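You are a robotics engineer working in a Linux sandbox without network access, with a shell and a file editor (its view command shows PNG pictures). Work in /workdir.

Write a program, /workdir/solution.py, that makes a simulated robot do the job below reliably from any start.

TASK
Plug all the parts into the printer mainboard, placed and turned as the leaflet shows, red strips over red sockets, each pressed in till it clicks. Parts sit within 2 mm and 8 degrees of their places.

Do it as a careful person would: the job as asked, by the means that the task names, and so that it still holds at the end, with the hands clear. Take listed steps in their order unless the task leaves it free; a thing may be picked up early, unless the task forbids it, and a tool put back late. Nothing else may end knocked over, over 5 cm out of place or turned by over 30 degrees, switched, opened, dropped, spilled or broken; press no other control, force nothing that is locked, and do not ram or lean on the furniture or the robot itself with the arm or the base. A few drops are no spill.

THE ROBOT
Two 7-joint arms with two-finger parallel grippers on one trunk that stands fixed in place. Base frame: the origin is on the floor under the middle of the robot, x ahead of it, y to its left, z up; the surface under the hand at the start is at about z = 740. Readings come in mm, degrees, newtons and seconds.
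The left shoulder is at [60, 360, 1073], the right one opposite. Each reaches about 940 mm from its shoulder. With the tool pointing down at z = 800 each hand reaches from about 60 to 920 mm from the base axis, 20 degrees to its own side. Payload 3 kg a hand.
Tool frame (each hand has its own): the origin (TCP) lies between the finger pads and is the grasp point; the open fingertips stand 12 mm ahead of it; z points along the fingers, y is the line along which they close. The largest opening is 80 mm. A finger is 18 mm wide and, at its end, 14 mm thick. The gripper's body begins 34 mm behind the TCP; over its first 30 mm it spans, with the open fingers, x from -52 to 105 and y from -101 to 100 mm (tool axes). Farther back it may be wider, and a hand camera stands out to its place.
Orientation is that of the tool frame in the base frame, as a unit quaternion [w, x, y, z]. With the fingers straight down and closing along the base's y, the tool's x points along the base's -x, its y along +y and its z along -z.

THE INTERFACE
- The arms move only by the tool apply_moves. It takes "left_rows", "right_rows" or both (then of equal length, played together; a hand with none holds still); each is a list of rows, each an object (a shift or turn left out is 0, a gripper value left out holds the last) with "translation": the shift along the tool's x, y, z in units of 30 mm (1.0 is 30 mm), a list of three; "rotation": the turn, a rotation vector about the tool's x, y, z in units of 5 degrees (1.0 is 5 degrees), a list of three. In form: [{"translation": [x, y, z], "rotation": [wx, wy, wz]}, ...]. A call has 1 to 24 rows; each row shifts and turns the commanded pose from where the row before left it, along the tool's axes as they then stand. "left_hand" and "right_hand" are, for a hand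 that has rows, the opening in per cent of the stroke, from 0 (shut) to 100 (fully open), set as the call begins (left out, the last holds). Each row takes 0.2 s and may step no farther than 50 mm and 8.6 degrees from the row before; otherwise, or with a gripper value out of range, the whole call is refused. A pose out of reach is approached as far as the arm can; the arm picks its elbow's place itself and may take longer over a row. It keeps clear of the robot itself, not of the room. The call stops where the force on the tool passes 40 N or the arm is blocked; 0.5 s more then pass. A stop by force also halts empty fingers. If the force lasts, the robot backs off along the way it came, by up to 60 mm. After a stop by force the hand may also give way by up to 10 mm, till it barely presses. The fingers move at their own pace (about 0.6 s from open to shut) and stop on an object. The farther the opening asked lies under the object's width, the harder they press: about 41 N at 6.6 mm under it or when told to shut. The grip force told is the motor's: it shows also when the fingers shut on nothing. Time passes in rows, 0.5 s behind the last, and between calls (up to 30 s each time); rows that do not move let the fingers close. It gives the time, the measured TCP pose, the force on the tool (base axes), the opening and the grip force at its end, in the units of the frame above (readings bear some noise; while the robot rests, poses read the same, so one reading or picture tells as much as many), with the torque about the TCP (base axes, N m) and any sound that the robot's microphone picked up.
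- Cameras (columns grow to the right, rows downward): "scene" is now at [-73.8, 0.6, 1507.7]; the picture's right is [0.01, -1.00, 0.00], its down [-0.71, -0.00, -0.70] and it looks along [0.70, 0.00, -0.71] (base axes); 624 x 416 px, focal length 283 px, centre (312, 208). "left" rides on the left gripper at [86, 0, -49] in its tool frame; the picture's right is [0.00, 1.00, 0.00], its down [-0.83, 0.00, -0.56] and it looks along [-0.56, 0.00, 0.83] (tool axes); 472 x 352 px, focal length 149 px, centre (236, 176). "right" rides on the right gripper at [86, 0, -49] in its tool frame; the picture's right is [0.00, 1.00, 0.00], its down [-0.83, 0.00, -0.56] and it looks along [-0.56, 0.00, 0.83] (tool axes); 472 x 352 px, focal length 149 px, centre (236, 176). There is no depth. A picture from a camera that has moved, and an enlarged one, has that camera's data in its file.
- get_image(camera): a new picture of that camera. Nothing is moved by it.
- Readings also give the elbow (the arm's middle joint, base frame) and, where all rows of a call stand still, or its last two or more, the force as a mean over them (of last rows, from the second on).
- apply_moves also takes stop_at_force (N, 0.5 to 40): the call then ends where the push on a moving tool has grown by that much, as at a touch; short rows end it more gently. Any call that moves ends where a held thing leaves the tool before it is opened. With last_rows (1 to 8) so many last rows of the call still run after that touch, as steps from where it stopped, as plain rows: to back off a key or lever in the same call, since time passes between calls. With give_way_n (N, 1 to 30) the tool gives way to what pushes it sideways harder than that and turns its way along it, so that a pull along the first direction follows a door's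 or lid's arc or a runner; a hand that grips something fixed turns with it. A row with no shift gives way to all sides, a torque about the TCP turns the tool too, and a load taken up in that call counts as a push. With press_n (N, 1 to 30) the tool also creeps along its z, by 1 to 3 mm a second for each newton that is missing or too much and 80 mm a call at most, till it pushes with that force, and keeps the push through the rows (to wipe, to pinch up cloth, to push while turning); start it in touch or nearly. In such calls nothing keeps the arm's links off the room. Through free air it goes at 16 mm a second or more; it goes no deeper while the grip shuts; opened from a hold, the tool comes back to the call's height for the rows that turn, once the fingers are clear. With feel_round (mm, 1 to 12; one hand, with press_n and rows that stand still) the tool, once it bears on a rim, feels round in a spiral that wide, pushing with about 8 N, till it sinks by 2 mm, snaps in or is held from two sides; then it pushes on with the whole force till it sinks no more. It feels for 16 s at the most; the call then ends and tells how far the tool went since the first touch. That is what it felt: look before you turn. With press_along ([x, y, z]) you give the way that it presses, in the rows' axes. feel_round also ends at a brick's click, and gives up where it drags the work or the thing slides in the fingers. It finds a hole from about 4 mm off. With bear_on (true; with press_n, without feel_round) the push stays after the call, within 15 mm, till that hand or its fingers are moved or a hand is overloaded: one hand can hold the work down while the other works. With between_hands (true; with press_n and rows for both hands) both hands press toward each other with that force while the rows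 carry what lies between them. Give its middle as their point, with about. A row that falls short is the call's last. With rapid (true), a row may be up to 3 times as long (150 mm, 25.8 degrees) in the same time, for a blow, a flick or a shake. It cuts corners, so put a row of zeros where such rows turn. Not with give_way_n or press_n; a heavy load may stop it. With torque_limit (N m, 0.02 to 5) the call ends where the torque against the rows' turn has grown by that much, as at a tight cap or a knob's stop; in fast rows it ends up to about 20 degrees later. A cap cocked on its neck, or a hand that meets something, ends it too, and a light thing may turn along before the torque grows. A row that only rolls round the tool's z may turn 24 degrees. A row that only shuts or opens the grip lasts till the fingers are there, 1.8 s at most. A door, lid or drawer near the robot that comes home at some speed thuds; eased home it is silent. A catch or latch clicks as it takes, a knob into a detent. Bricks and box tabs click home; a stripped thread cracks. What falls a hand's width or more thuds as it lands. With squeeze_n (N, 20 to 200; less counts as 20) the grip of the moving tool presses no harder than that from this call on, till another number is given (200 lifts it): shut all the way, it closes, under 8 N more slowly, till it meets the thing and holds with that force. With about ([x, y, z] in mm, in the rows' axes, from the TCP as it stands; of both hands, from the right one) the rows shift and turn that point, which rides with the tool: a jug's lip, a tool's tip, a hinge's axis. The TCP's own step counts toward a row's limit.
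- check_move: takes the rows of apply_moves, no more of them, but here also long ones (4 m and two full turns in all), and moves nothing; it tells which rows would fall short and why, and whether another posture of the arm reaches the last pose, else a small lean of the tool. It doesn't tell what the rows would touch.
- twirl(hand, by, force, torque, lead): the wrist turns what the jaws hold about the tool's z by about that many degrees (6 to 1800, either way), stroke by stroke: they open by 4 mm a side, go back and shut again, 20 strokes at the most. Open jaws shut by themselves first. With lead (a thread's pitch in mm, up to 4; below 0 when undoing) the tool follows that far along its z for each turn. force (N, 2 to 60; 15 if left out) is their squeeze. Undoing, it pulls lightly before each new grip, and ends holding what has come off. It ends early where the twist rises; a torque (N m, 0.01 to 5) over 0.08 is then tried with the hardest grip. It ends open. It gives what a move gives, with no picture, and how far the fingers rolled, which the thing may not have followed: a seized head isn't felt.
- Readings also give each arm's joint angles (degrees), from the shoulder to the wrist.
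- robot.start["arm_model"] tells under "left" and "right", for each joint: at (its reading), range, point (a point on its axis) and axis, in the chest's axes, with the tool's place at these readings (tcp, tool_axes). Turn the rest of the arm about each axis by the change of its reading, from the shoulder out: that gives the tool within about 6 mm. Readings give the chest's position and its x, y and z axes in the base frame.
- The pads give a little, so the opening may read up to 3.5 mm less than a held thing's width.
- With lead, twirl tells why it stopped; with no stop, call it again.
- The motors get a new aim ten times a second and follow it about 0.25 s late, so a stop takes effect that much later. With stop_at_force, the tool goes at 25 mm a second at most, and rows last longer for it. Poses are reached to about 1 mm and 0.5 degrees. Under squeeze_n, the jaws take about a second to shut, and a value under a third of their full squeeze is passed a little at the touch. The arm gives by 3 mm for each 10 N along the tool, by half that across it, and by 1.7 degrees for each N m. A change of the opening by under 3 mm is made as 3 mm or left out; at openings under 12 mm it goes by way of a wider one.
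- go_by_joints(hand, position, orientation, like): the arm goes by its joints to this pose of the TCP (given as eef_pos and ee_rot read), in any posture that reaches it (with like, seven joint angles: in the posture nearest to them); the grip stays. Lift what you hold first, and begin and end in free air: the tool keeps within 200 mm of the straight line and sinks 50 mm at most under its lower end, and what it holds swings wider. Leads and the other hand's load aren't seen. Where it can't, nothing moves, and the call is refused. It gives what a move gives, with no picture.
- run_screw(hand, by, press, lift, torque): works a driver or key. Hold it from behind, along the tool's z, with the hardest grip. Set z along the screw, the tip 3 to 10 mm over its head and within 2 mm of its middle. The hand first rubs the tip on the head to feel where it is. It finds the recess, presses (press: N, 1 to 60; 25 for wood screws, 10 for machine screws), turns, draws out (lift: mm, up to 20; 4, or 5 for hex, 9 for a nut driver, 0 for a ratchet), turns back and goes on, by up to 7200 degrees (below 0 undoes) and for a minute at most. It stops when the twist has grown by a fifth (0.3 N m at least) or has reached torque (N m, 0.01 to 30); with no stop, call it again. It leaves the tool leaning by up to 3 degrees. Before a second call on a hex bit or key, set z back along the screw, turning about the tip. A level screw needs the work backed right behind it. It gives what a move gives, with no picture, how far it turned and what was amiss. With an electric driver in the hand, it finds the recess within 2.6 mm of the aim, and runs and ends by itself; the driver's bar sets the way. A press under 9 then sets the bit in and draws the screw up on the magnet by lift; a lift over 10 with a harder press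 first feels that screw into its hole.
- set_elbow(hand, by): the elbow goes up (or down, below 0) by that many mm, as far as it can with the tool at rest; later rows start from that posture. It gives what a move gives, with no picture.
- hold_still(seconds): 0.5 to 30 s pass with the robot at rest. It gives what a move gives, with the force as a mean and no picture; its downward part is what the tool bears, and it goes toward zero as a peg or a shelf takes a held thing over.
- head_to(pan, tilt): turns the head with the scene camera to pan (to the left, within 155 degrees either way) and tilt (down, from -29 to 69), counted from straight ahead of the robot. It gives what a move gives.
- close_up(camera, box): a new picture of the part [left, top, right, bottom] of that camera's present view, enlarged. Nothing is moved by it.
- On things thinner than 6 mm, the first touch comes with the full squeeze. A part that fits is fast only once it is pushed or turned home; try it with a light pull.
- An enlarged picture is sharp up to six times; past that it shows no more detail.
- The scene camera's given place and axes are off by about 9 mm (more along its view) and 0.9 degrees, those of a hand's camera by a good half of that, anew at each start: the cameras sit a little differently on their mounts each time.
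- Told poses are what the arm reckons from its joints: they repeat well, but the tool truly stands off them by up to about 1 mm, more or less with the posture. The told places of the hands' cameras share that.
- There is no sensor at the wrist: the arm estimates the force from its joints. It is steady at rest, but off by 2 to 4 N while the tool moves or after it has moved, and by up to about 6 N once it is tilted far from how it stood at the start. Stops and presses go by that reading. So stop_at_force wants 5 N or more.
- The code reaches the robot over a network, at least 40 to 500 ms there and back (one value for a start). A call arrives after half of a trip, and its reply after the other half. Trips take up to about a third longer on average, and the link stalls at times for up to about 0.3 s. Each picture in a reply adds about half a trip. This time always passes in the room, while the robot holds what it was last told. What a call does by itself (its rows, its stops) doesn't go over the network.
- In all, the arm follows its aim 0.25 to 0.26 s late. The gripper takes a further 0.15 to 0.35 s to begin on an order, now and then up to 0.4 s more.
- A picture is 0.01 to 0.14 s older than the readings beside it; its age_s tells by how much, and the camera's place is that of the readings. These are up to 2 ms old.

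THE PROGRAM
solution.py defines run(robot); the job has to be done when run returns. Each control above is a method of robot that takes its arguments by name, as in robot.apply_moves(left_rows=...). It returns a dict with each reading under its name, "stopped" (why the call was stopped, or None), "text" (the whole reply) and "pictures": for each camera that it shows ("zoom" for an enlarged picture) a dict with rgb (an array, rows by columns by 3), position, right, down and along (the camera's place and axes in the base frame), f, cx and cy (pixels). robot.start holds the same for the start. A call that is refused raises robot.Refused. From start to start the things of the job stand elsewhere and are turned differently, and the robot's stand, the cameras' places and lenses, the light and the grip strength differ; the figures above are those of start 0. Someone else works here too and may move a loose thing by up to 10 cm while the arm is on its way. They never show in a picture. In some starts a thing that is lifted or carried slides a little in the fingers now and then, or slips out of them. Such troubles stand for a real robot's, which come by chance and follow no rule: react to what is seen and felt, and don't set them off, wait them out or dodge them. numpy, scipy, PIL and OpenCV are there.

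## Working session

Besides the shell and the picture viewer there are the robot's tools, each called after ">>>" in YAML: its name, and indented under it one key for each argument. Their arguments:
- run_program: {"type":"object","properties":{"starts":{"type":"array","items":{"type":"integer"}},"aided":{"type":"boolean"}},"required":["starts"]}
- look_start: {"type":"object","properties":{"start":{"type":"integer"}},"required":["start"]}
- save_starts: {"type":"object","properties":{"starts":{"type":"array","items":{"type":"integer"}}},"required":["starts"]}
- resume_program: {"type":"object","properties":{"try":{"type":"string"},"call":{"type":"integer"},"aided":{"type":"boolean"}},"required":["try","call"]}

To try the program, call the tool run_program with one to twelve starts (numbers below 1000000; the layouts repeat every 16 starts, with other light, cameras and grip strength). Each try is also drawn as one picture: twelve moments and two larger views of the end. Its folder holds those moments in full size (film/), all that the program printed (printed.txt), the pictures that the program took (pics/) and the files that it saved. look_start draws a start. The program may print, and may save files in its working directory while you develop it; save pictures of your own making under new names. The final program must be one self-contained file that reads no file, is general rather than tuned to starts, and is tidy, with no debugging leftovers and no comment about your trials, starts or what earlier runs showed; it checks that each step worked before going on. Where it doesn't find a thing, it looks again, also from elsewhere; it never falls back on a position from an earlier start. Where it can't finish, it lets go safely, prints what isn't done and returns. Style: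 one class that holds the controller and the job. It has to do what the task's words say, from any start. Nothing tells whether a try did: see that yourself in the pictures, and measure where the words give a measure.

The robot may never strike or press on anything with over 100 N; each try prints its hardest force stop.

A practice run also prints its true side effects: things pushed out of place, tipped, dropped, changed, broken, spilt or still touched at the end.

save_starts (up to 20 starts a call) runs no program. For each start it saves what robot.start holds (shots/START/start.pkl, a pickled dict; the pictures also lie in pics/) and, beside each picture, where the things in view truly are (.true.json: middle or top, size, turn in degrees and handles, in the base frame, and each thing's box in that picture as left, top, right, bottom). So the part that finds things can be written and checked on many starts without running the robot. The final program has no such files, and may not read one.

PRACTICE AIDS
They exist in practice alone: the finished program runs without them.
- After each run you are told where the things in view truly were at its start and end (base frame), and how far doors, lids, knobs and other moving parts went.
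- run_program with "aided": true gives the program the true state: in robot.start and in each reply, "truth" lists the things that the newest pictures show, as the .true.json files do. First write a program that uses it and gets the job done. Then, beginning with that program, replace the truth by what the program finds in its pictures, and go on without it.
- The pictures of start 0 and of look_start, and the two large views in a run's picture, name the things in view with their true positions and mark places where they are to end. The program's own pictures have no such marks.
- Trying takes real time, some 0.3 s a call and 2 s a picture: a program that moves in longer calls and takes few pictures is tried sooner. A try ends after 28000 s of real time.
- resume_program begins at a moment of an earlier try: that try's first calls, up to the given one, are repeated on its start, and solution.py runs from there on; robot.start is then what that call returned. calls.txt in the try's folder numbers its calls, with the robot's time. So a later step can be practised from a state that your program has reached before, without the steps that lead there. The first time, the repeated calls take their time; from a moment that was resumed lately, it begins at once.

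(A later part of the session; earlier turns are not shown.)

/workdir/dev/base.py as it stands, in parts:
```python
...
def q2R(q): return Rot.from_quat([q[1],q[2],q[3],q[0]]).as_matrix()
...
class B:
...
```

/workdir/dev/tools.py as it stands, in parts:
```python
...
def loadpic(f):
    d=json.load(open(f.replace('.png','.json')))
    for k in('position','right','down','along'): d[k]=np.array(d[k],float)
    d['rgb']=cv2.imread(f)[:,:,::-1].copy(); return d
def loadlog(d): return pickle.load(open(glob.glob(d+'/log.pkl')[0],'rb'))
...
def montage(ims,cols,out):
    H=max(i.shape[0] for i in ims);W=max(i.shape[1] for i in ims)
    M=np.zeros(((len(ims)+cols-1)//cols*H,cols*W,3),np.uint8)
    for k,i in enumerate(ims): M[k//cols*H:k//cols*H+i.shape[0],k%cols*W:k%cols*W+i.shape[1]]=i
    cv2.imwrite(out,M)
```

View /tmp/a.png

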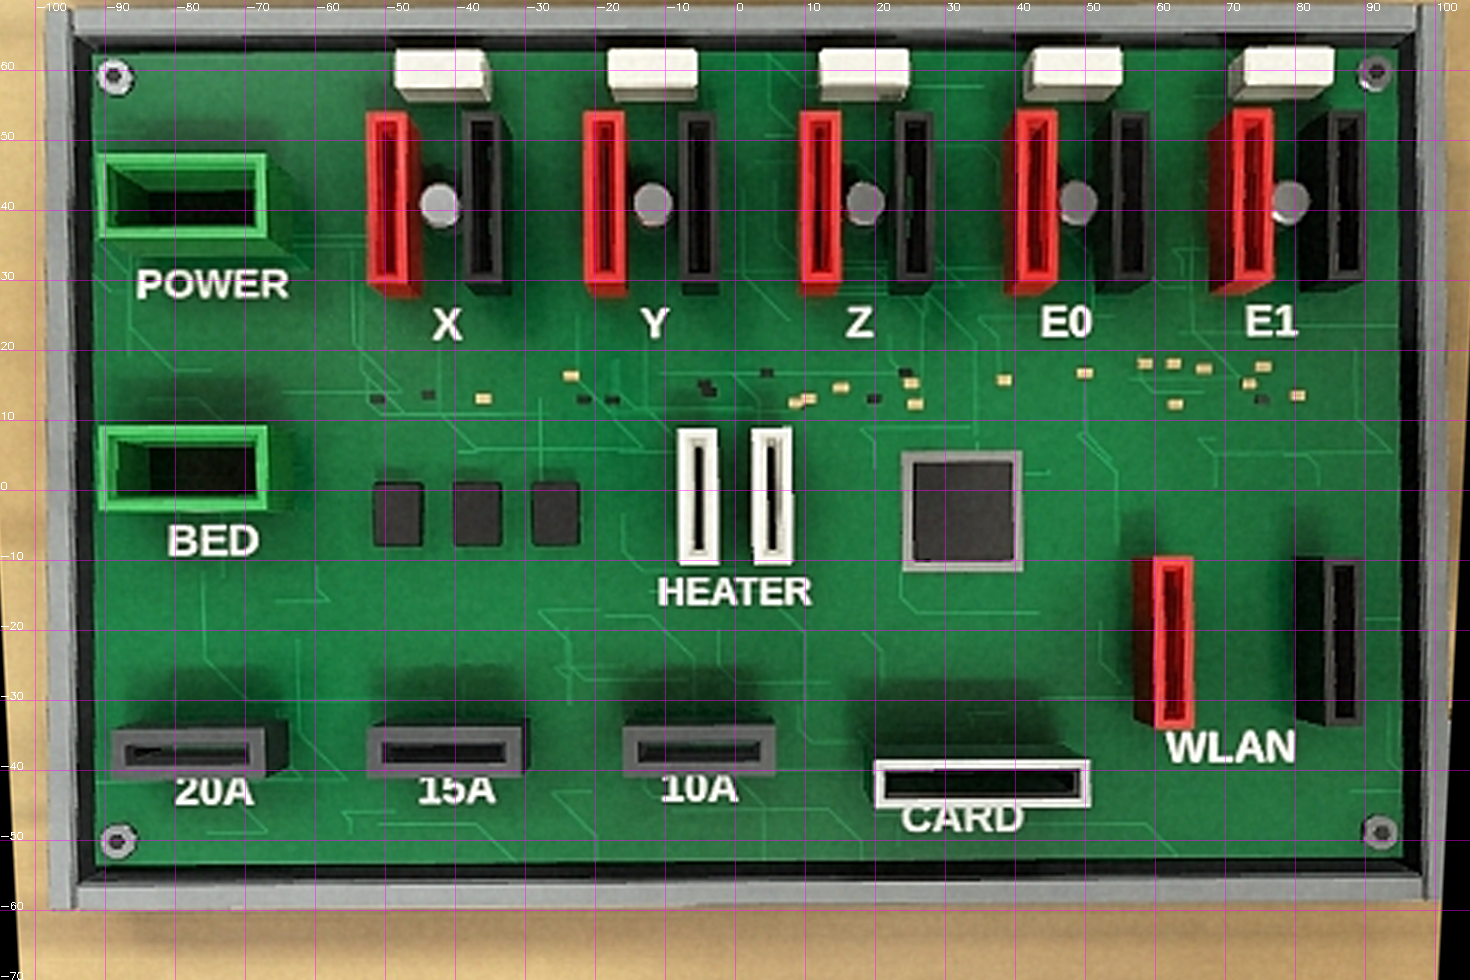

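```bash
cd /workdir; cat > dev/a_geom.py <<'E'
"""Plugs the loose parts into the printer mainboard in the leaflet's order.

Lengths are in mm and angles in degrees; a pose is a 4x4 matrix.
"""
import itertools
from types import SimpleNamespace as Record

import cv2
import numpy as np
from scipy.ndimage import gaussian_filter1d
from scipy.spatial import ConvexHull
from scipy.spatial.transform import Rotation

# ---------------------------------------------------------------- poses


def pose(at=(0, 0, 0), axes=None):
    T = np.eye(4)
    T[:3, 3] = at
    if axes is not None:
        T[:3, :3] = axes
    return T


def turn(x=0.0, y=0.0, z=0.0):
    """The pose that only turns, by this rotation vector."""
    return pose(axes=cv2.Rodrigues(np.radians([x, y, z], dtype=float))[0])


def shift(x=0.0, y=0.0, z=0.0):
    return pose((x, y, z))


def inverse(T):
    return pose(-T[:3, :3].T @ T[:3, 3], T[:3, :3].T)


def apply(T, points):
    return np.asarray(points) @ T[:3, :3].T + T[:3, 3]


def rotvec(T):
    return Rotation.from_matrix(T[:3, :3]).as_rotvec(degrees=True)


def norm(v):
    return np.linalg.norm(v, axis=-1)


def unit(v):
    return np.asarray(v) / norm(v)[..., None]


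def apart(A, B):
    """Distance and angle between two poses."""
    return norm(A[:3, 3] - B[:3, 3]), norm(rotvec(inverse(A) @ B))


def between(A, B, share):
    """The pose that lies this share of the straight way from A to B."""
    axes = A[:3, :3] @ turn(*share * rotvec(inverse(A) @ B))[:3, :3]
    return pose(A[:3, 3] + share * (B[:3, 3] - A[:3, 3]), axes)


def heading(v):
    return np.degrees(np.arctan2(v[1], v[0]))


def wrap(angle):
    return (angle + 180) % 360 - 180


# ---------------------------------------------------------------- shapes


def box(x, y, z, bevel=0.0):
    """Corners of a box. A span is (low, high), or a width centred on zero."""
    spans = np.array([(-s / 2, s / 2) if np.isscalar(s) else s for s in (x, y, z)], float)
    corners = np.array(list(itertools.product(*spans)))
    if not bevel:
        return corners
    inward = bevel * np.sign(spans.mean(1) - corners)
    return np.vstack([corners + inward * (1 - np.eye(3)[k]) for k in range(3)])


def make_shape(solids):
    """A rigid thing made of convex solids, given as (colour, corners) pairs."""
    planes, colours, edges, ranges, clouds = [], [], [], [], []
    corner_count = 0
    for colour, corners in solids:
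        hull = ConvexHull(corners)
        _, first, face = np.unique(hull.equations.round(4) + 0.0, axis=0, return_index=True, return_inverse=True)
        face = face.ravel() + len(planes)
        for k, (triangle, neighbours) in enumerate(zip(hull.simplices + corner_count, hull.neighbors)):
            edges += [(triangle[i - 1], triangle[i - 2], face[k], face[n])
                      for i, n in enumerate(neighbours) if face[k] < face[n]]
        ranges.append(slice(len(planes), len(planes) + len(first)))
        planes += list(hull.equations[first])
        colours += [colour] * len(first)
        clouds.append(np.asarray(corners, float))
        corner_count += len(corners)
    planes = np.array(planes)
    keys = [f"{colour} {normal.round(1) + 0.0}" for colour, normal in zip(colours, planes[:, :3])]
    return Record(planes=planes, colours=np.array(colours), edges=np.array(edges), ranges=ranges, clouds=clouds,
                  corners=np.vstack(clouds), starts=np.cumsum([0] + [len(c) for c in clouds[:-1]]),
                  shades=np.unique(keys, return_inverse=True)[1])
E
cat > dev/c_match.py <<'E'
from a_geom import *
# ---------------------------------------------------------------- fitting shapes to pictures

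BACKGROUND, HIDDEN = -1, -2


def make_view(picture, camera):
    """A picture with its lens and its camera's pose."""
    lens = np.array([[picture["f"], 0, picture["cx"] - 0.5], [0, picture["f"], picture["cy"] - 0.5], [0, 0, 1]])
    return Record(rgb=picture["rgb"].astype(np.float32), lens=lens, camera=camera, cache={})


def told_camera(picture):
    axes = np.array([picture["right"], picture["down"], picture["along"]], float).T
    return pose(picture["position"], Rotation.from_matrix(axes).as_matrix())


def project(view, points):
    q = apply(inverse(view.camera), points) @ view.lens.T
    return q[..., :2] / np.maximum(q[..., 2:], 1e-3)


def sight(view, pixels):
    """Directions of the lines of sight through these pixels."""
    pixels = np.asarray(pixels, float)
    rays = np.concatenate([pixels, np.ones_like(pixels[..., :1])], -1) @ np.linalg.inv(view.lens).T
    return unit(rays @ view.camera[:3, :3].T)


def on_level(view, pixels, z):
    """Where the lines of sight through these pixels reach the height z."""
    rays, eye = sight(view, pixels), view.camera[:3, 3]
    return eye + rays * ((z - eye[2]) / np.minimum(rays[..., 2:], -1e-3))


def in_picture(view, pixels, border=0.0):
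    return np.all((pixels >= border) & (pixels <= np.array(view.rgb.shape[1::-1]) - 1 - border), -1)


def cast(shape, T, view, pixels):
    """For each pixel the shape's nearest face, or BACKGROUND, and its inverse depth."""
    to_camera = inverse(view.camera) @ T
    normals = shape.planes[:, :3] @ to_camera[:3, :3].T
    height = shape.planes[:, 3] - normals @ to_camera[:3, 3]
    ramps = -normals @ np.linalg.inv(view.lens) / np.where(np.abs(height) < 1e-9, 1e-9, height)[:, None]
    outline = project(view, apply(T, shape.corners))
    lows, highs = np.minimum.reduceat(outline, shape.starts), np.maximum.reduceat(outline, shape.starts)
    face, nearness = np.full(len(pixels), BACKGROUND), np.zeros(len(pixels))
    u, v = np.ascontiguousarray(pixels.T)
    if not len(pixels):
        return face, nearness
    for k in np.flatnonzero(np.all((highs > pixels.min(0)) & (lows < pixels.max(0)), 1)):
        faces = shape.ranges[k]
        front = height[faces] > 0
        inside = np.flatnonzero((u > lows[k, 0]) & (u < highs[k, 0]) & (v > lows[k, 1]) & (v < highs[k, 1]))
        if not len(inside) or not front.any():
            continue
        w = ramps[faces, :1] * u[inside] + ramps[faces, 1:2] * v[inside] + ramps[faces, 2:]
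        enter = w[front].min(0)
        hit = (enter > w[~front].max(0)) & (enter > nearness[inside])
        face[inside[hit]] = faces.start + np.flatnonzero(front)[w[front][:, hit].argmin(0)]
        nearness[inside[hit]] = enter[hit]
    return face, nearness


def seen_faces(shape, T, view, pixels, others=()):
    """The face that shows at each pixel; HIDDEN where one of the other things is in front."""
    flat = pixels.reshape(-1, 2)
    face, nearness = cast(shape, T, view, flat)
    for other, place in others:
        cover = cast(other, place, view, flat)[1]
        face[(face >= 0) & (cover > nearness)] = HIDDEN
    return face.reshape(pixels.shape[:-1])


def edge_samples(shape, T, view, spacing, others):
    """Points on the shape's visible edges, with their pixels and the edges' normals in the picture."""
    eye = apply(inverse(T), view.camera[:3, 3])
    front = shape.planes[:, :3] @ eye + shape.planes[:, 3] > 0
    edges = shape.edges[front[shape.edges[:, 2]] | front[shape.edges[:, 3]]]
    ends = project(view, apply(T, shape.corners))[edges[:, :2]]
    length = norm(ends[:, 1] - ends[:, 0])
    counts = np.minimum(np.floor(length / spacing + 0.2), 60).astype(int)
    which = np.repeat(np.arange(len(edges)), counts)
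    share = (np.arange(len(which)) - np.repeat(np.cumsum(counts) - counts, counts) + 0.5) / counts[which]
    edges, run = edges[which], unit(ends[which, 1] - ends[which, 0])
    points = shape.corners[edges[:, 0]] * (1 - share[:, None]) + shape.corners[edges[:, 1]] * share[:, None]
    pixels, normals = project(view, apply(T, points)), run[:, ::-1] * [1, -1]
    keep = np.flatnonzero(in_picture(view, pixels, 6))
    sides = seen_faces(shape, T, view, pixels[keep, None] + normals[keep, None] * [[-0.1], [0.1]], others)
    own = (sides[:, :, None] == edges[keep, None, 2:]).any((1, 2))
    shades = np.where(sides >= 0, shape.shades[sides], sides)
    keep = keep[own & (shades[:, 0] != shades[:, 1]) & (sides != HIDDEN).all(1)]
    return Record(points=points[keep], pixels=pixels[keep], normals=normals[keep], edges=edges[keep], share=share[keep])


def expected_profiles(shape, faces, profiles):
    """Paints lines across the edges: a colour for each kind of face, and local colours for the background."""
    labels = np.where(faces >= 0, shape.shades[faces], faces)
    change = np.ones(labels.shape, bool)
    change[:, 1:] = labels[:, 1:] != labels[:, :-1]
    stretch = np.cumsum(change).reshape(labels.shape) - 1
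    borders = change.astype(np.float32)
    borders[:, 0] = 0
    trust = (1e-3 + np.exp(-25 * gaussian_filter1d(borders, 3.0, axis=1, mode="constant"))).ravel()
    group = np.where(labels >= 0, labels, shape.shades.max() + 1 + stretch).ravel()
    sums = np.stack([np.bincount(group, trust * channel) for channel in profiles.reshape(-1, 3).T], 1)
    colours = sums / np.maximum(np.bincount(group, trust), 1e-9)[:, None]
    return colours[group].reshape(profiles.shape).astype(np.float32)


def match_edges(shape, T, view, scale, others=()):
    """How far each visible edge point lies from its edge in the picture, and how well the two agree."""
    found = edge_samples(shape, T, view, 3 + 2 * scale, others)
    count = len(found.points)
    found.offsets, found.quality, found.contrast = np.zeros((3, count))
    if not count:
        return found
    if scale not in view.cache:
        view.cache[scale] = cv2.GaussianBlur(view.rgb, (0, 0), 0.7 * scale)
    half, reach, step = 9, 9, 0.5 * scale
    along = (np.arange(-half - reach, half + reach) + 0.5) * step
    lines = (found.pixels[:, None] + found.normals[:, None] * along[:, None]).astype(np.float32)
    beside = (found.normals[:, None, ::-1] * [1, -1] * 1.2 * scale).astype(np.float32)
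    profiles = sum(cv2.remap(view.cache[scale], lines + k * beside, None, cv2.INTER_LINEAR,
                             borderMode=cv2.BORDER_REPLICATE) for k in (-1, 0, 1)) / 3
    faces = seen_faces(shape, T, view, lines.astype(float), others)
    painted = expected_profiles(shape, faces, profiles)
    wanted = np.diff(gaussian_filter1d(painted, np.hypot(0.7 * scale, 0.9) / step, axis=1, mode="nearest"), axis=1)
    wanted, slopes = wanted[:, reach:-reach], np.diff(profiles, axis=1)
    window = np.exp(-0.5 * (np.arange(1 - half, half) / 4.0) ** 2).astype(np.float32)
    energy = (wanted ** 2).sum(2) @ window
    shifted = np.lib.stride_tricks.sliding_window_view(slopes, 2 * half - 1, axis=1)
    product = np.einsum("ndct,ntc->nd", shifted, wanted * window[:, None], optimize=True)
    power = np.lib.stride_tricks.sliding_window_view((slopes ** 2).sum(2), 2 * half - 1, axis=1) @ window
    agreement = 2 * product / (energy[:, None] + power + 2.0)
    best = np.argmax(agreement[:, 1:-1] * (1 - 0.3 * (np.arange(1 - reach, reach) / reach) ** 2), 1) + 1
    likeness = product / np.sqrt(power + 0.25 * energy[:, None] + 2.0)
    low, mid, high = (likeness[np.arange(count), best + k] for k in (-1, 0, 1))
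    nudge = np.clip(0.5 * (high - low) / np.maximum(2 * mid - low - high, 1e-6), -1, 1)
    found.offsets = (best - reach + nudge) * step
    found.quality = np.clip(agreement[np.arange(count), best], 0, 1)
    found.contrast = energy / (energy + 25.0) * (faces[:, half + reach - 5:half + reach + 5] != HIDDEN).all(1)
    return found


def edge_jacobian(view, points, normals, centre):
    """Pixels of edge movement for each mm of shift and each degree of turn about the centre."""
    q = apply(inverse(view.camera), points)
    pull = np.c_[normals, -(normals * q[:, :2]).sum(1) / q[:, 2]] * view.lens[0, 0] / q[:, 2:]
    pull = pull @ view.camera[:3, :3].T
    return np.c_[pull, np.radians(np.cross(points - centre, pull))]


def fit(shape, T, views, scales=(4, 4, 2, 2, 1, 1, 1), others=(), prior=None):
    """Moves the shape till its edges lie on those in the views.

    prior is (pose, spread): six spreads, for the shift along and the turn about that pose's axes.
    Gives the pose and the share of the edges that are found in place.
    """
    score = 0.0
    for scale in scales:
        matches = [(view, match_edges(shape, T, view, scale, others)) for view in views]
        weights = np.concatenate([m.contrast * m.quality ** 2 for _, m in matches])
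        if weights.sum() < 4:
            return T, 0.0
        centre = T[:3, 3]
        J = np.vstack([edge_jacobian(view, apply(T, m.points), m.normals, centre) for view, m in matches]) / scale
        offsets = np.concatenate([m.offsets for _, m in matches]) / scale
        stiffness, pull = np.diag([0.5] * 3 + [0.05] * 3), np.zeros(6)
        if prior is not None:
            frame = np.kron(np.eye(2), prior[0][:3, :3])
            belief = frame @ np.diag(4.0 / np.square(prior[1])) @ frame.T
            stiffness = stiffness + belief
            pull = belief @ np.r_[prior[0][:3, 3] - centre, rotvec(prior[0] @ inverse(T))]
        step = np.zeros(6)
        for width in (4.0, 2.5, 1.5, 1.0, 0.7, 0.7):
            robust = weights / (1 + ((offsets - J @ step) / width) ** 2) ** 2
            step = np.linalg.solve(J.T @ (J * robust[:, None]) + stiffness, J.T @ (robust * offsets) + pull)
        T = pose(centre + step[:3], turn(*step[3:])[:3, :3] @ T[:3, :3])
        contrast = np.concatenate([m.contrast for _, m in matches])
        quality = np.concatenate([m.quality for _, m in matches])
        score = (contrast * quality * np.exp(-0.5 * (offsets - J @ step) ** 2)).sum() / contrast.sum()
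    return T, score
E
cat >> dev/tools.py <<'E'
def overlay(shape,T,view,others=(),z=2,matches=None,crop=None):
    from c_match import edge_samples
    im=cv2.resize(view.rgb.clip(0,255).astype('u1')[:,:,::-1],None,fx=z,fy=z,interpolation=cv2.INTER_CUBIC)
    e=edge_samples(shape,T,view,2.5,others)
    P=((e.pixels+.5)*z-.5).round().astype(int)
    for u,v in P:
        if z>=3: im[v:v+2,u:u+2]=(255,0,255)
        else: im[v,u]=(255,0,255)
    if crop and len(P):
        c=(P.min(0)+P.max(0))//2; h=int(crop*z//2); c=np.clip(c,h,np.maximum(h,np.array(im.shape[1::-1])-h))
        im=im[c[1]-h:c[1]+h,c[0]-h:c[0]+h]
    return np.ascontiguousarray(im[::-1,::-1])
def calibrate_params(build,P,items,free,scales=(2,2,1,1,1),anchor=0.3,verbose=True):
    """items: list of dict(view,T); each has its own pose. Fits free params of P."""
    from c_match import match_edges,project,edge_jacobian,make_shape,apply,pose,turn
    P=dict(P)
    for sc in scales:
        S=make_shape(build(P)); dC=[]
        for k in free:
            Q=dict(P);Q[k]+=.01; dC.append((np.vstack([c for _,c in build(Q)])-S.corners)/.01)
        dC=np.array(dC).reshape(len(free),-1,3); n=len(free); blocks=[]
        for i,it in enumerate(items):
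            for view in it['views']:
                m=match_edges(S,it['T'],view,sc,it.get('others',()))
                if not len(m.points): continue
                Jp=edge_jacobian(view,apply(it['T'],m.points),m.normals,it['T'][:3,3])
                d=dC[:,m.edges[:,0]]*(1-m.share[:,None])+dC[:,m.edges[:,1]]*m.share[:,None]
                Jq=np.einsum('knc,nc->nk',d,Jp[:,:3]@it['T'][:3,:3])
                blocks.append((i,np.c_[Jq,Jp]/sc,m.offsets/sc,m.contrast*m.quality**2))
        x=np.zeros(n+6*len(items))
        for width in (4,2.5,1.5,1,.7,.7):
            H=np.diag([5.]*n+([anchor]*3+[.05]*3)*len(items)); g=np.zeros(len(x)); rs=[];ws=[]
            for i,J,o,w in blocks:
                idx=np.r_[np.arange(n),n+6*i+np.arange(6)]; r=o-J@x[idx]
                W=w/(1+(r/width)**2)**2; H[np.ix_(idx,idx)]+=J.T@(J*W[:,None]); g[idx]+=J.T@(W*o); rs.append(r);ws.append(w)
            x=np.linalg.solve(H,g)
        for k,d in zip(free,x): P[k]+=d
        for i,it in enumerate(items):
            s=x[n+6*i:n+6*i+6]; it['T']=pose(it['T'][:3,3]+s[:3],turn(*s[3:])[:3,:3]@it['T'][:3,:3])
        rs=np.concatenate(rs);ws=np.concatenate(ws)
        if verbose: print('scale',sc,'median |r| %.3f'%np.median(np.abs(rs[ws>.4])),'good',(ws>.4).sum(),len(ws))
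    print({k:round(float(P[k]),2) for k in free})
    return P
E
cat > dev/fitboard.py <<'E'
import sys,time; sys.path.insert(0,'/workdir/dev')
from tools import *; from c_match import *
P=dict(z0=12,dx=16,dp=29,dy=34.5,dr=12.7,dl=23,dw=5.2,dh=20.6,wx=66.5,wy=-25.5,wr=22.86,hx=-2,hy=-5.5,hr=10,hl=18.4,hw=5.4,hh=20.6,
 tx=-75,t1=34,t2=-2,tl=22.4,tw=11,th=23,fx=-41,fp=34.2,fy=-40,fl=20.4,fw=6.6,fh=22,cx=31,cy=-44,cl=28.6,cw=6.2,ch=24,
 mx=30,my=-8,ms=14,mh=13.6,qx=-38,qp=11,qy=-8,ql=8.6,qw=6.6,qh=14.3,jy=53.5,jl=12.4,jw=5.4,jh=18.5,L=196,W=126,H=14,wall=3,
 ds=2.4,dsl=20.2,hs=2.4,hsl=15.6,ts=8.6,tsl=20,fs=2.8,fsl=16.4,cs=3.8,csl=26)
def build(P):
    p=Record(**P); S=[]
    def sock(c,x,y,w,l,h,sw,sl):
        S.append((c,box(w,l,(p.z0,h))+[x,y,0]))
        if MOUTH: S.append(('hole'+c,box(sw,sl,(h,h+.01))+[x,y,0]))
    for k in range(5):
        x=p.dx+(k-2)*p.dp
        sock('red',x-p.dr/2,p.dy,p.dw,p.dl,p.dh,p.ds,p.dsl); sock('black',x+p.dr/2,p.dy,p.dw,p.dl,p.dh,p.ds,p.dsl)
        S.append(('white',box(p.jl,p.jw,(p.z0,p.jh))+[x,p.jy,0]))
    sock('red',p.wx-p.wr/2,p.wy,p.dw,p.dl,p.dh,p.ds,p.dsl); sock('black',p.wx+p.wr/2,p.wy,p.dw,p.dl,p.dh,p.ds,p.dsl)
    for s in(-1,1): sock('white',p.hx+s*p.hr/2,p.hy,p.hw,p.hl,p.hh,p.hs,p.hsl)
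    for y in(p.t1,p.t2): sock('green',p.tx,y,p.tl,p.tw,p.th,p.tsl,p.ts)
    for k in(-1,0,1):
        sock('grey',p.fx+k*p.fp,p.fy,p.fl,p.fw,p.fh,p.fsl,p.fs)
        S.append(('black',box(p.qw,p.ql,(p.z0,p.qh))+[p.qx+k*p.qp,p.qy,0]))
    sock('metal',p.cx,p.cy,p.cl,p.cw,p.ch,p.csl,p.cs)
    S.append(('black',box(p.ms,p.ms,(p.z0,p.mh))+[p.mx,p.my,0]))
    for s in(-1,1):
        S.append(('tray',box(p.wall,p.W,(0,p.H))+[s*(p.L-p.wall)/2,0,0])); S.append(('tray',box(p.L-2*p.wall,p.wall,(0,p.H))+[0,s*(p.W-p.wall)/2,0]))
    return S
MOUTH=True
if __name__=='__main__':
    L=loadlog('/workdir/runs/008_start1'); items=[]
    S=make_shape(build(P)); T0=shift(600,50,740)@turn(z=-90)
    for n,a,o in L:
        if n=='close_up' and a['tag']=='board':
            p=o['pictures']['zoom']; v=make_view(p,told_camera(p)); t=time.time()
            if p['f']<450: T,s=fit(S,T0,[v],(4,4,4,2,2,2,1,1)); Tw=T
            else: T,s=fit(S,Tw,[v],(2,2,2,1,1))
            print(a['camera'],p['f'],(inverse(T0)@T)[:3,3],rotvec(inverse(T0)@T),round(s,2),round(time.time()-t,2)) if p['f']<450 else 0
            items.append(dict(views=[v],T=T,hand=a['camera']))
    P=calibrate_params(build,P,items,[k for k in P if k not in('dp','dx','dy','dh')],(2,2,1,1,1,1))
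    pickle.dump((P,items),open('/tmp/board.pkl','wb'))
    S=make_shape(build(P))
    montage([overlay(S,items[i]['T'],items[i]['views'][0]) for i in (0,2,10,11)],2,'/tmp/a.png')
E
python3 dev/fitboard.py
```

```text
right 372.9 [ 1.96 -0.25  8.87] [-0.28  0.07  0.42] 0.47 0.15
right 373.7 [ 3.66 -1.52 -2.92] [-1.34 -4.09 -1.36] 0.26 0.13
right 373.2 [ 2.65 -1.07  7.68] [0.29 0.08 0.3 ] 0.58 0.16
right 372.7 [1.95 3.6  7.27] [0.32 0.22 0.31] 0.52 0.16
right 393.6 [ 1.92 -2.01  7.9 ] [-0.19 -0.1   0.48] 0.43 0.13
right 375.9 [-0.87  3.11  8.15] [-0.12 -0.11  0.36] 0.51 0.16
right 372.9 [-1.92  2.46  8.27] [ 0.27 -0.19  0.35] 0.5 0.14
left 373.1 [-1.   -2.54  0.15] [3.35 3.26 0.21] 0.17 0.15
left 372.7 [ 7.94  5.3  -5.07] [-2.08 -0.23 -1.3 ] 0.48 0.13
left 374.1 [-0.65  3.84 -2.55] [ 3.16 -1.   -1.29] 0.26 0.15
left 374.0 [ 2.28  0.91 -0.28] [4.39 8.88 3.1 ] 0.17 0.15
left 393.0 [-0.87 -0.71  1.77] [ 1.08 -0.35 -1.46] 0.2 0.13
left 373.7 [-1.56  2.42 -5.11] [ 0.6   4.7  -1.08] 0.24 0.16
left 372.9 [-1.   -2.53 -0.9 ] [ 0.04  0.54 -1.04] 0.23 0.14
scale 2 median |r| 0.257 good 18241 33417
scale 2 median |r| 0.217 good 18480 33448
scale 1 median |r| 0.260 good 24784 45768
scale 1 median |r| 0.238 good 24894 45800
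scale 1 median |r| 0.237 good 24985 45874
scale 1 median |r| 0.236 good 24961 45888
{'z0': 12.4, 'dr': 12.7, 'dl': 22.92, 'dw': 5.22, 'wx': 68.08, 'wy': -25.59, 'wr': 22.94, 'hx': -2.0, 'hy': -5.54, 'hr': 10.0, 'hl': 18.29, 'hw': 5.26, 'hh': 20.16, 'tx': -75.03, 't1': 34.39, 't2': -1.6, 'tl': 22.19, 'tw': 11.21, 'th': 22.2, 'fx': -41.04, 'fp': 34.03, 'fy': -39.69, 'fl': 20.41, 'fw': 6.76, 'fh': 21.27, 'cx': 29.96, 'cy': -43.63, 'cl': 28.18, 'cw': 6.23, 'ch': 24.36, 'mx': 30.06, 'my': -7.57, 'ms': 13.87, 'mh': 13.87, 'qx': -38.0, 'qp': 10.99, 'qy': -7.59, 'ql': 9.01, 'qw': 6.36, 'qh': 14.42, 'jy': 52.96, 'jl': 12.06, 'jw': 5.08, 'jh': 17.67, 'L': 195.42, 'W': 125.47, 'H': 14.08, 'wall': 3.72, 'ds': 2.83, 'dsl': 20.48, 'hs': 2.84, 'hsl': 15.9, 'ts': 8.77, 'tsl': 19.8, 'fs': 2.84, 'fsl': 16.39, 'cs': 3.93, 'csl': 25.83}
```

View /tmp/a.png

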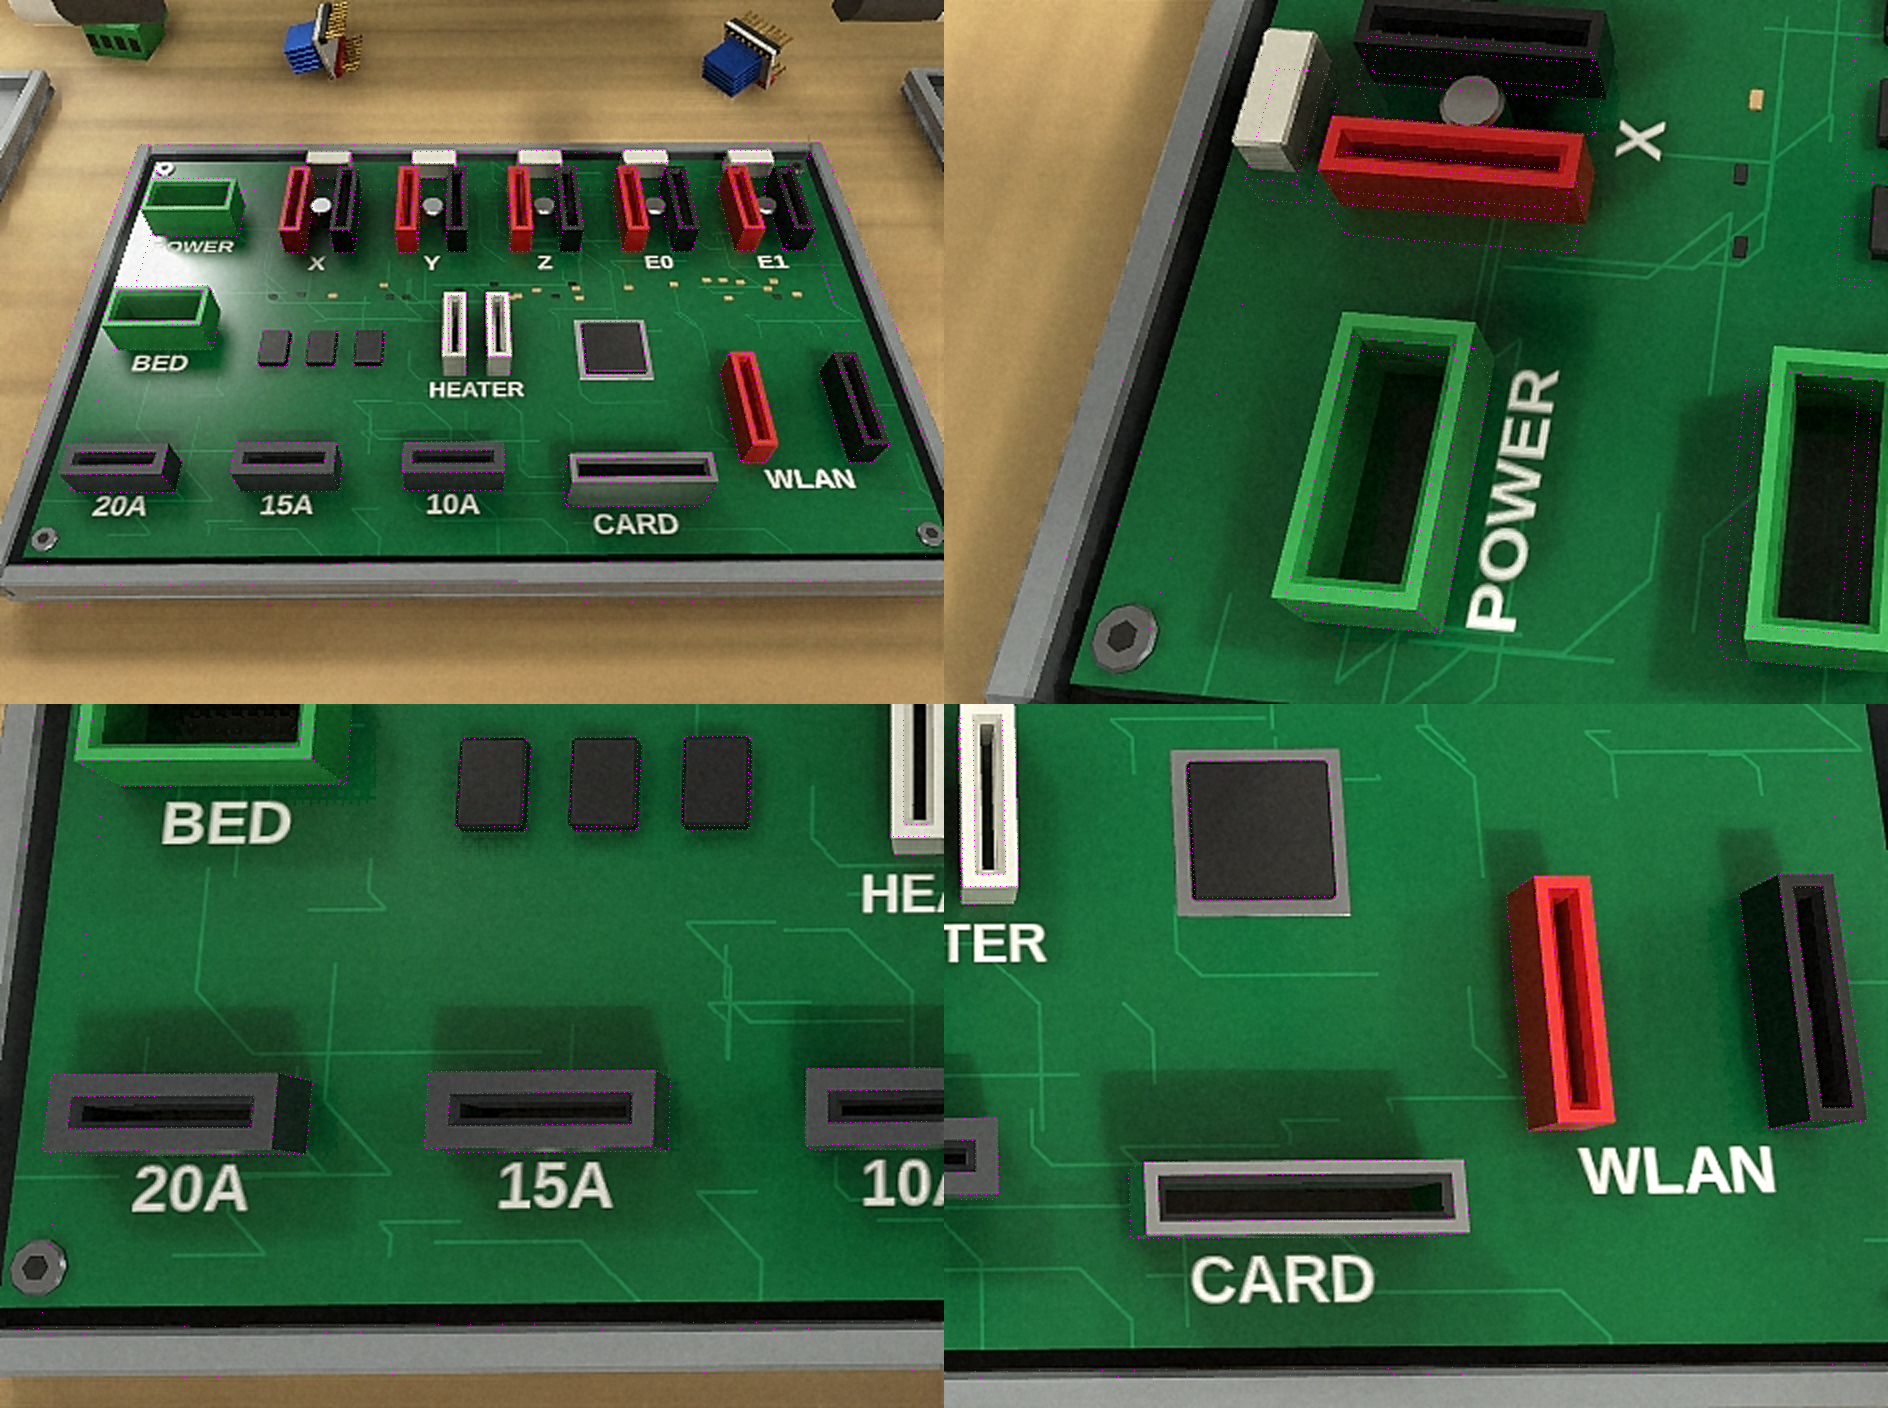

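```bash
cd /workdir; cat > dev/fitboard2.py <<'E'
from fitboard import *
from base import q2R
from scipy.optimize import least_squares
P,_=pickle.load(open('/tmp/board.pkl','rb'))
L=loadlog('/workdir/runs/008_start1'); items=[]
S=make_shape(build(P)); T0=shift(600,50,740)@turn(z=-90)
rng=np.random.default_rng(0)
for n,a,o in L:
    if 'right_eef_pos' in o: last=o
    if n=='close_up' and a['tag']=='board':
        p=o['pictures']['zoom']; v=make_view(p,told_camera(p)); h=a['camera']
        if p['f']<450:
            best=(None,0)
            for k in range(60):
                T,s=fit(S,shift(*rng.normal(0,5,3))@T0,[v],(2,2,2),prior=(T0,[10,10,10,.3,.3,.3]))
                if s>best[1]: best=T,s
                if s>.66: break
            T,s=fit(S,best[0],[v],(2,2,1,1)); Tw=T
        else: T,s=fit(S,Tw,[v],(2,2,1,1))
        items.append(dict(views=[v],T=T,hand=h,s=s,tool=pose(last[h+'_eef_pos'],q2R(last[h+'_ee_rot']))))
print([round(i['s'],2) for i in items])
P=calibrate_params(build,P,items,[k for k in P if k not in('dp','dx','dy','dh')],(1,1,1))
pickle.dump((P,items),open('/tmp/board2.pkl','wb'))
for h in('right','left'):
  for src in('cam','tool'):
    it=[i for i in items if i['hand']==h and i['views'][0].lens[0,0]<450]
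    M=pose((86,0,-49),np.array([[0,1,0],[-.82708,0,-.56209],[-.56209,0,.82708]]).T)
    def res(x):
        X=shift(*x[:3])@turn(*x[3:6]); B=T0@shift(*x[6:9])@turn(*x[9:]); r=[]
        for i in it:
            C=i['views'][0].camera; obs=inverse(C)@i['T']
            if src=='tool': C=pose((i['tool']@M)[:3,3],C[:3,:3])
            D=inverse(B)@C@X@obs; r.append(np.r_[D[:3,3],rotvec(D)*5])
        return np.ravel(r)
    s=least_squares(res,np.zeros(12)); print(h,src,s.x); print(np.sqrt((s.fun.reshape(-1,6)**2).mean(0))/[1,1,1,5,5,5])
  w=None
  for i in items:
    if i['hand']==h:
        if i['views'][0].lens[0,0]<450: w=i['T']
        else: D=inverse(w)@i['T']; print('   zoom vs wide',D[:3,3],rotvec(D)) if h=='right' else 0
E
cd dev; python3 fitboard2.py
```

```text
[np.float64(0.66), np.float64(0.63), np.float64(0.75), np.float64(0.76), np.float64(0.74), np.float64(0.69), np.float64(0.71), np.float64(0.69), np.float64(0.7), np.float64(0.77), np.float64(0.68), np.float64(0.82), np.float64(0.61), np.float64(0.69), np.float64(0.68), np.float64(0.68), np.float64(0.78), np.float64(0.66), np.float64(0.74), np.float64(0.69), np.float64(0.61), np.float64(0.77), np.float64(0.8), np.float64(0.76), np.float64(0.71), np.float64(0.73), np.float64(0.71), np.float64(0.75), np.float64(0.77), np.float64(0.75), np.float64(0.79), np.float64(0.64), np.float64(0.71), np.float64(0.72), np.float64(0.73), np.float64(0.81), np.float64(0.71), np.float64(0.76)]
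scale 1 median |r| 0.186 good 37947 45622
scale 1 median |r| 0.185 good 37946 45662
scale 1 median |r| 0.186 good 37940 45669
{'z0': 12.4, 'dr': 12.71, 'dl': 22.96, 'dw': 5.24, 'wx': 68.13, 'wy': -25.68, 'wr': 22.96, 'hx': -1.99, 'hy': -5.6, 'hr': 10.02, 'hl': 18.36, 'hw': 5.28, 'hh': 20.14, 'tx': -75.07, 't1': 34.37, 't2': -1.64, 'tl': 22.21, 'tw': 11.21, 'th': 22.17, 'fx': -41.04, 'fp': 34.06, 'fy': -39.79, 'fl': 20.44, 'fw': 6.79, 'fh': 21.27, 'cx': 30.02, 'cy': -43.74, 'cl': 28.24, 'cw': 6.3, 'ch': 24.35, 'mx': 30.08, 'my': -7.64, 'ms': 13.89, 'mh': 13.79, 'qx': -38.02, 'qp': 11.01, 'qy': -7.65, 'ql': 9.06, 'qw': 6.46, 'qh': 14.28, 'jy': 52.9, 'jl': 12.09, 'jw': 5.11, 'jh': 17.71, 'L': 195.65, 'W': 125.73, 'H': 13.99, 'wall': 3.85, 'ds': 2.81, 'dsl': 20.48, 'hs': 2.84, 'hsl': 15.91, 'ts': 8.82, 'tsl': 19.86, 'fs': 2.83, 'fsl': 16.41, 'cs': 3.9, 'csl': 25.83}
right cam [ 4.13 -6.34  7.54 -0.14 -0.3   0.28 -1.26 -0.77 -0.39  0.15 -0.02 -0.01]
[0.1  0.1  0.12 0.06 0.04 0.04]
right tool [ 4.09 -6.65  8.08 -0.14 -0.3   0.28 -0.14 -0.4  -0.28  0.15 -0.02 -0.01]
[0.09 0.12 0.08 0.06 0.04 0.04]
   zoom vs wide [-0.1  -0.09 -0.14] [-0.05  0.19 -0.02]
   zoom vs wide [-0.21 -0.21  0.21] [-0.04  0.15  0.06]
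   zoom vs wide [ 0.1   0.06 -0.06] [ 0.1  -0.09  0.05]
   zoom vs wide [ 0.34 -0.1  -0.41] [-0.07 -0.06 -0.  ]
   zoom vs wide [ 0.02 -0.16 -0.16] [ 0.07 -0.13 -0.08]
   zoom vs wide [ 0.   -0.37  0.1 ] [ 0.06 -0.    0.01]
   zoom vs wide [ 0.01 -0.07 -0.37] [-0.19  0.01  0.03]
   zoom vs wide [ 0.05 -0.21 -0.01] [-0.35  0.11 -0.  ]
   zoom vs wide [ 0.1  -0.3   0.14] [-0.03 -0.06 -0.  ]
   zoom vs wide [ 0.16 -0.3   0.22] [-0.11 -0.07  0.03]
   zoom vs wide [-0.57 -0.18 -0.61] [0.02 0.2  0.04]
   zoom vs wide [-0.08  0.13 -0.01] [ 0.39 -0.02  0.01]
left cam [ -8.56  -3.53 -11.17   0.12   0.7   -0.76  -0.88  -0.34   0.47   0.2   -0.02   0.  ]
[0.16 0.13 0.16 0.08 0.06 0.04]
left tool [ -8.52  -3.59 -11.14   0.12   0.7   -0.76  -0.21  -0.17  -0.14   0.2   -0.02   0.  ]
[0.1  0.11 0.19 0.08 0.06 0.04]
```

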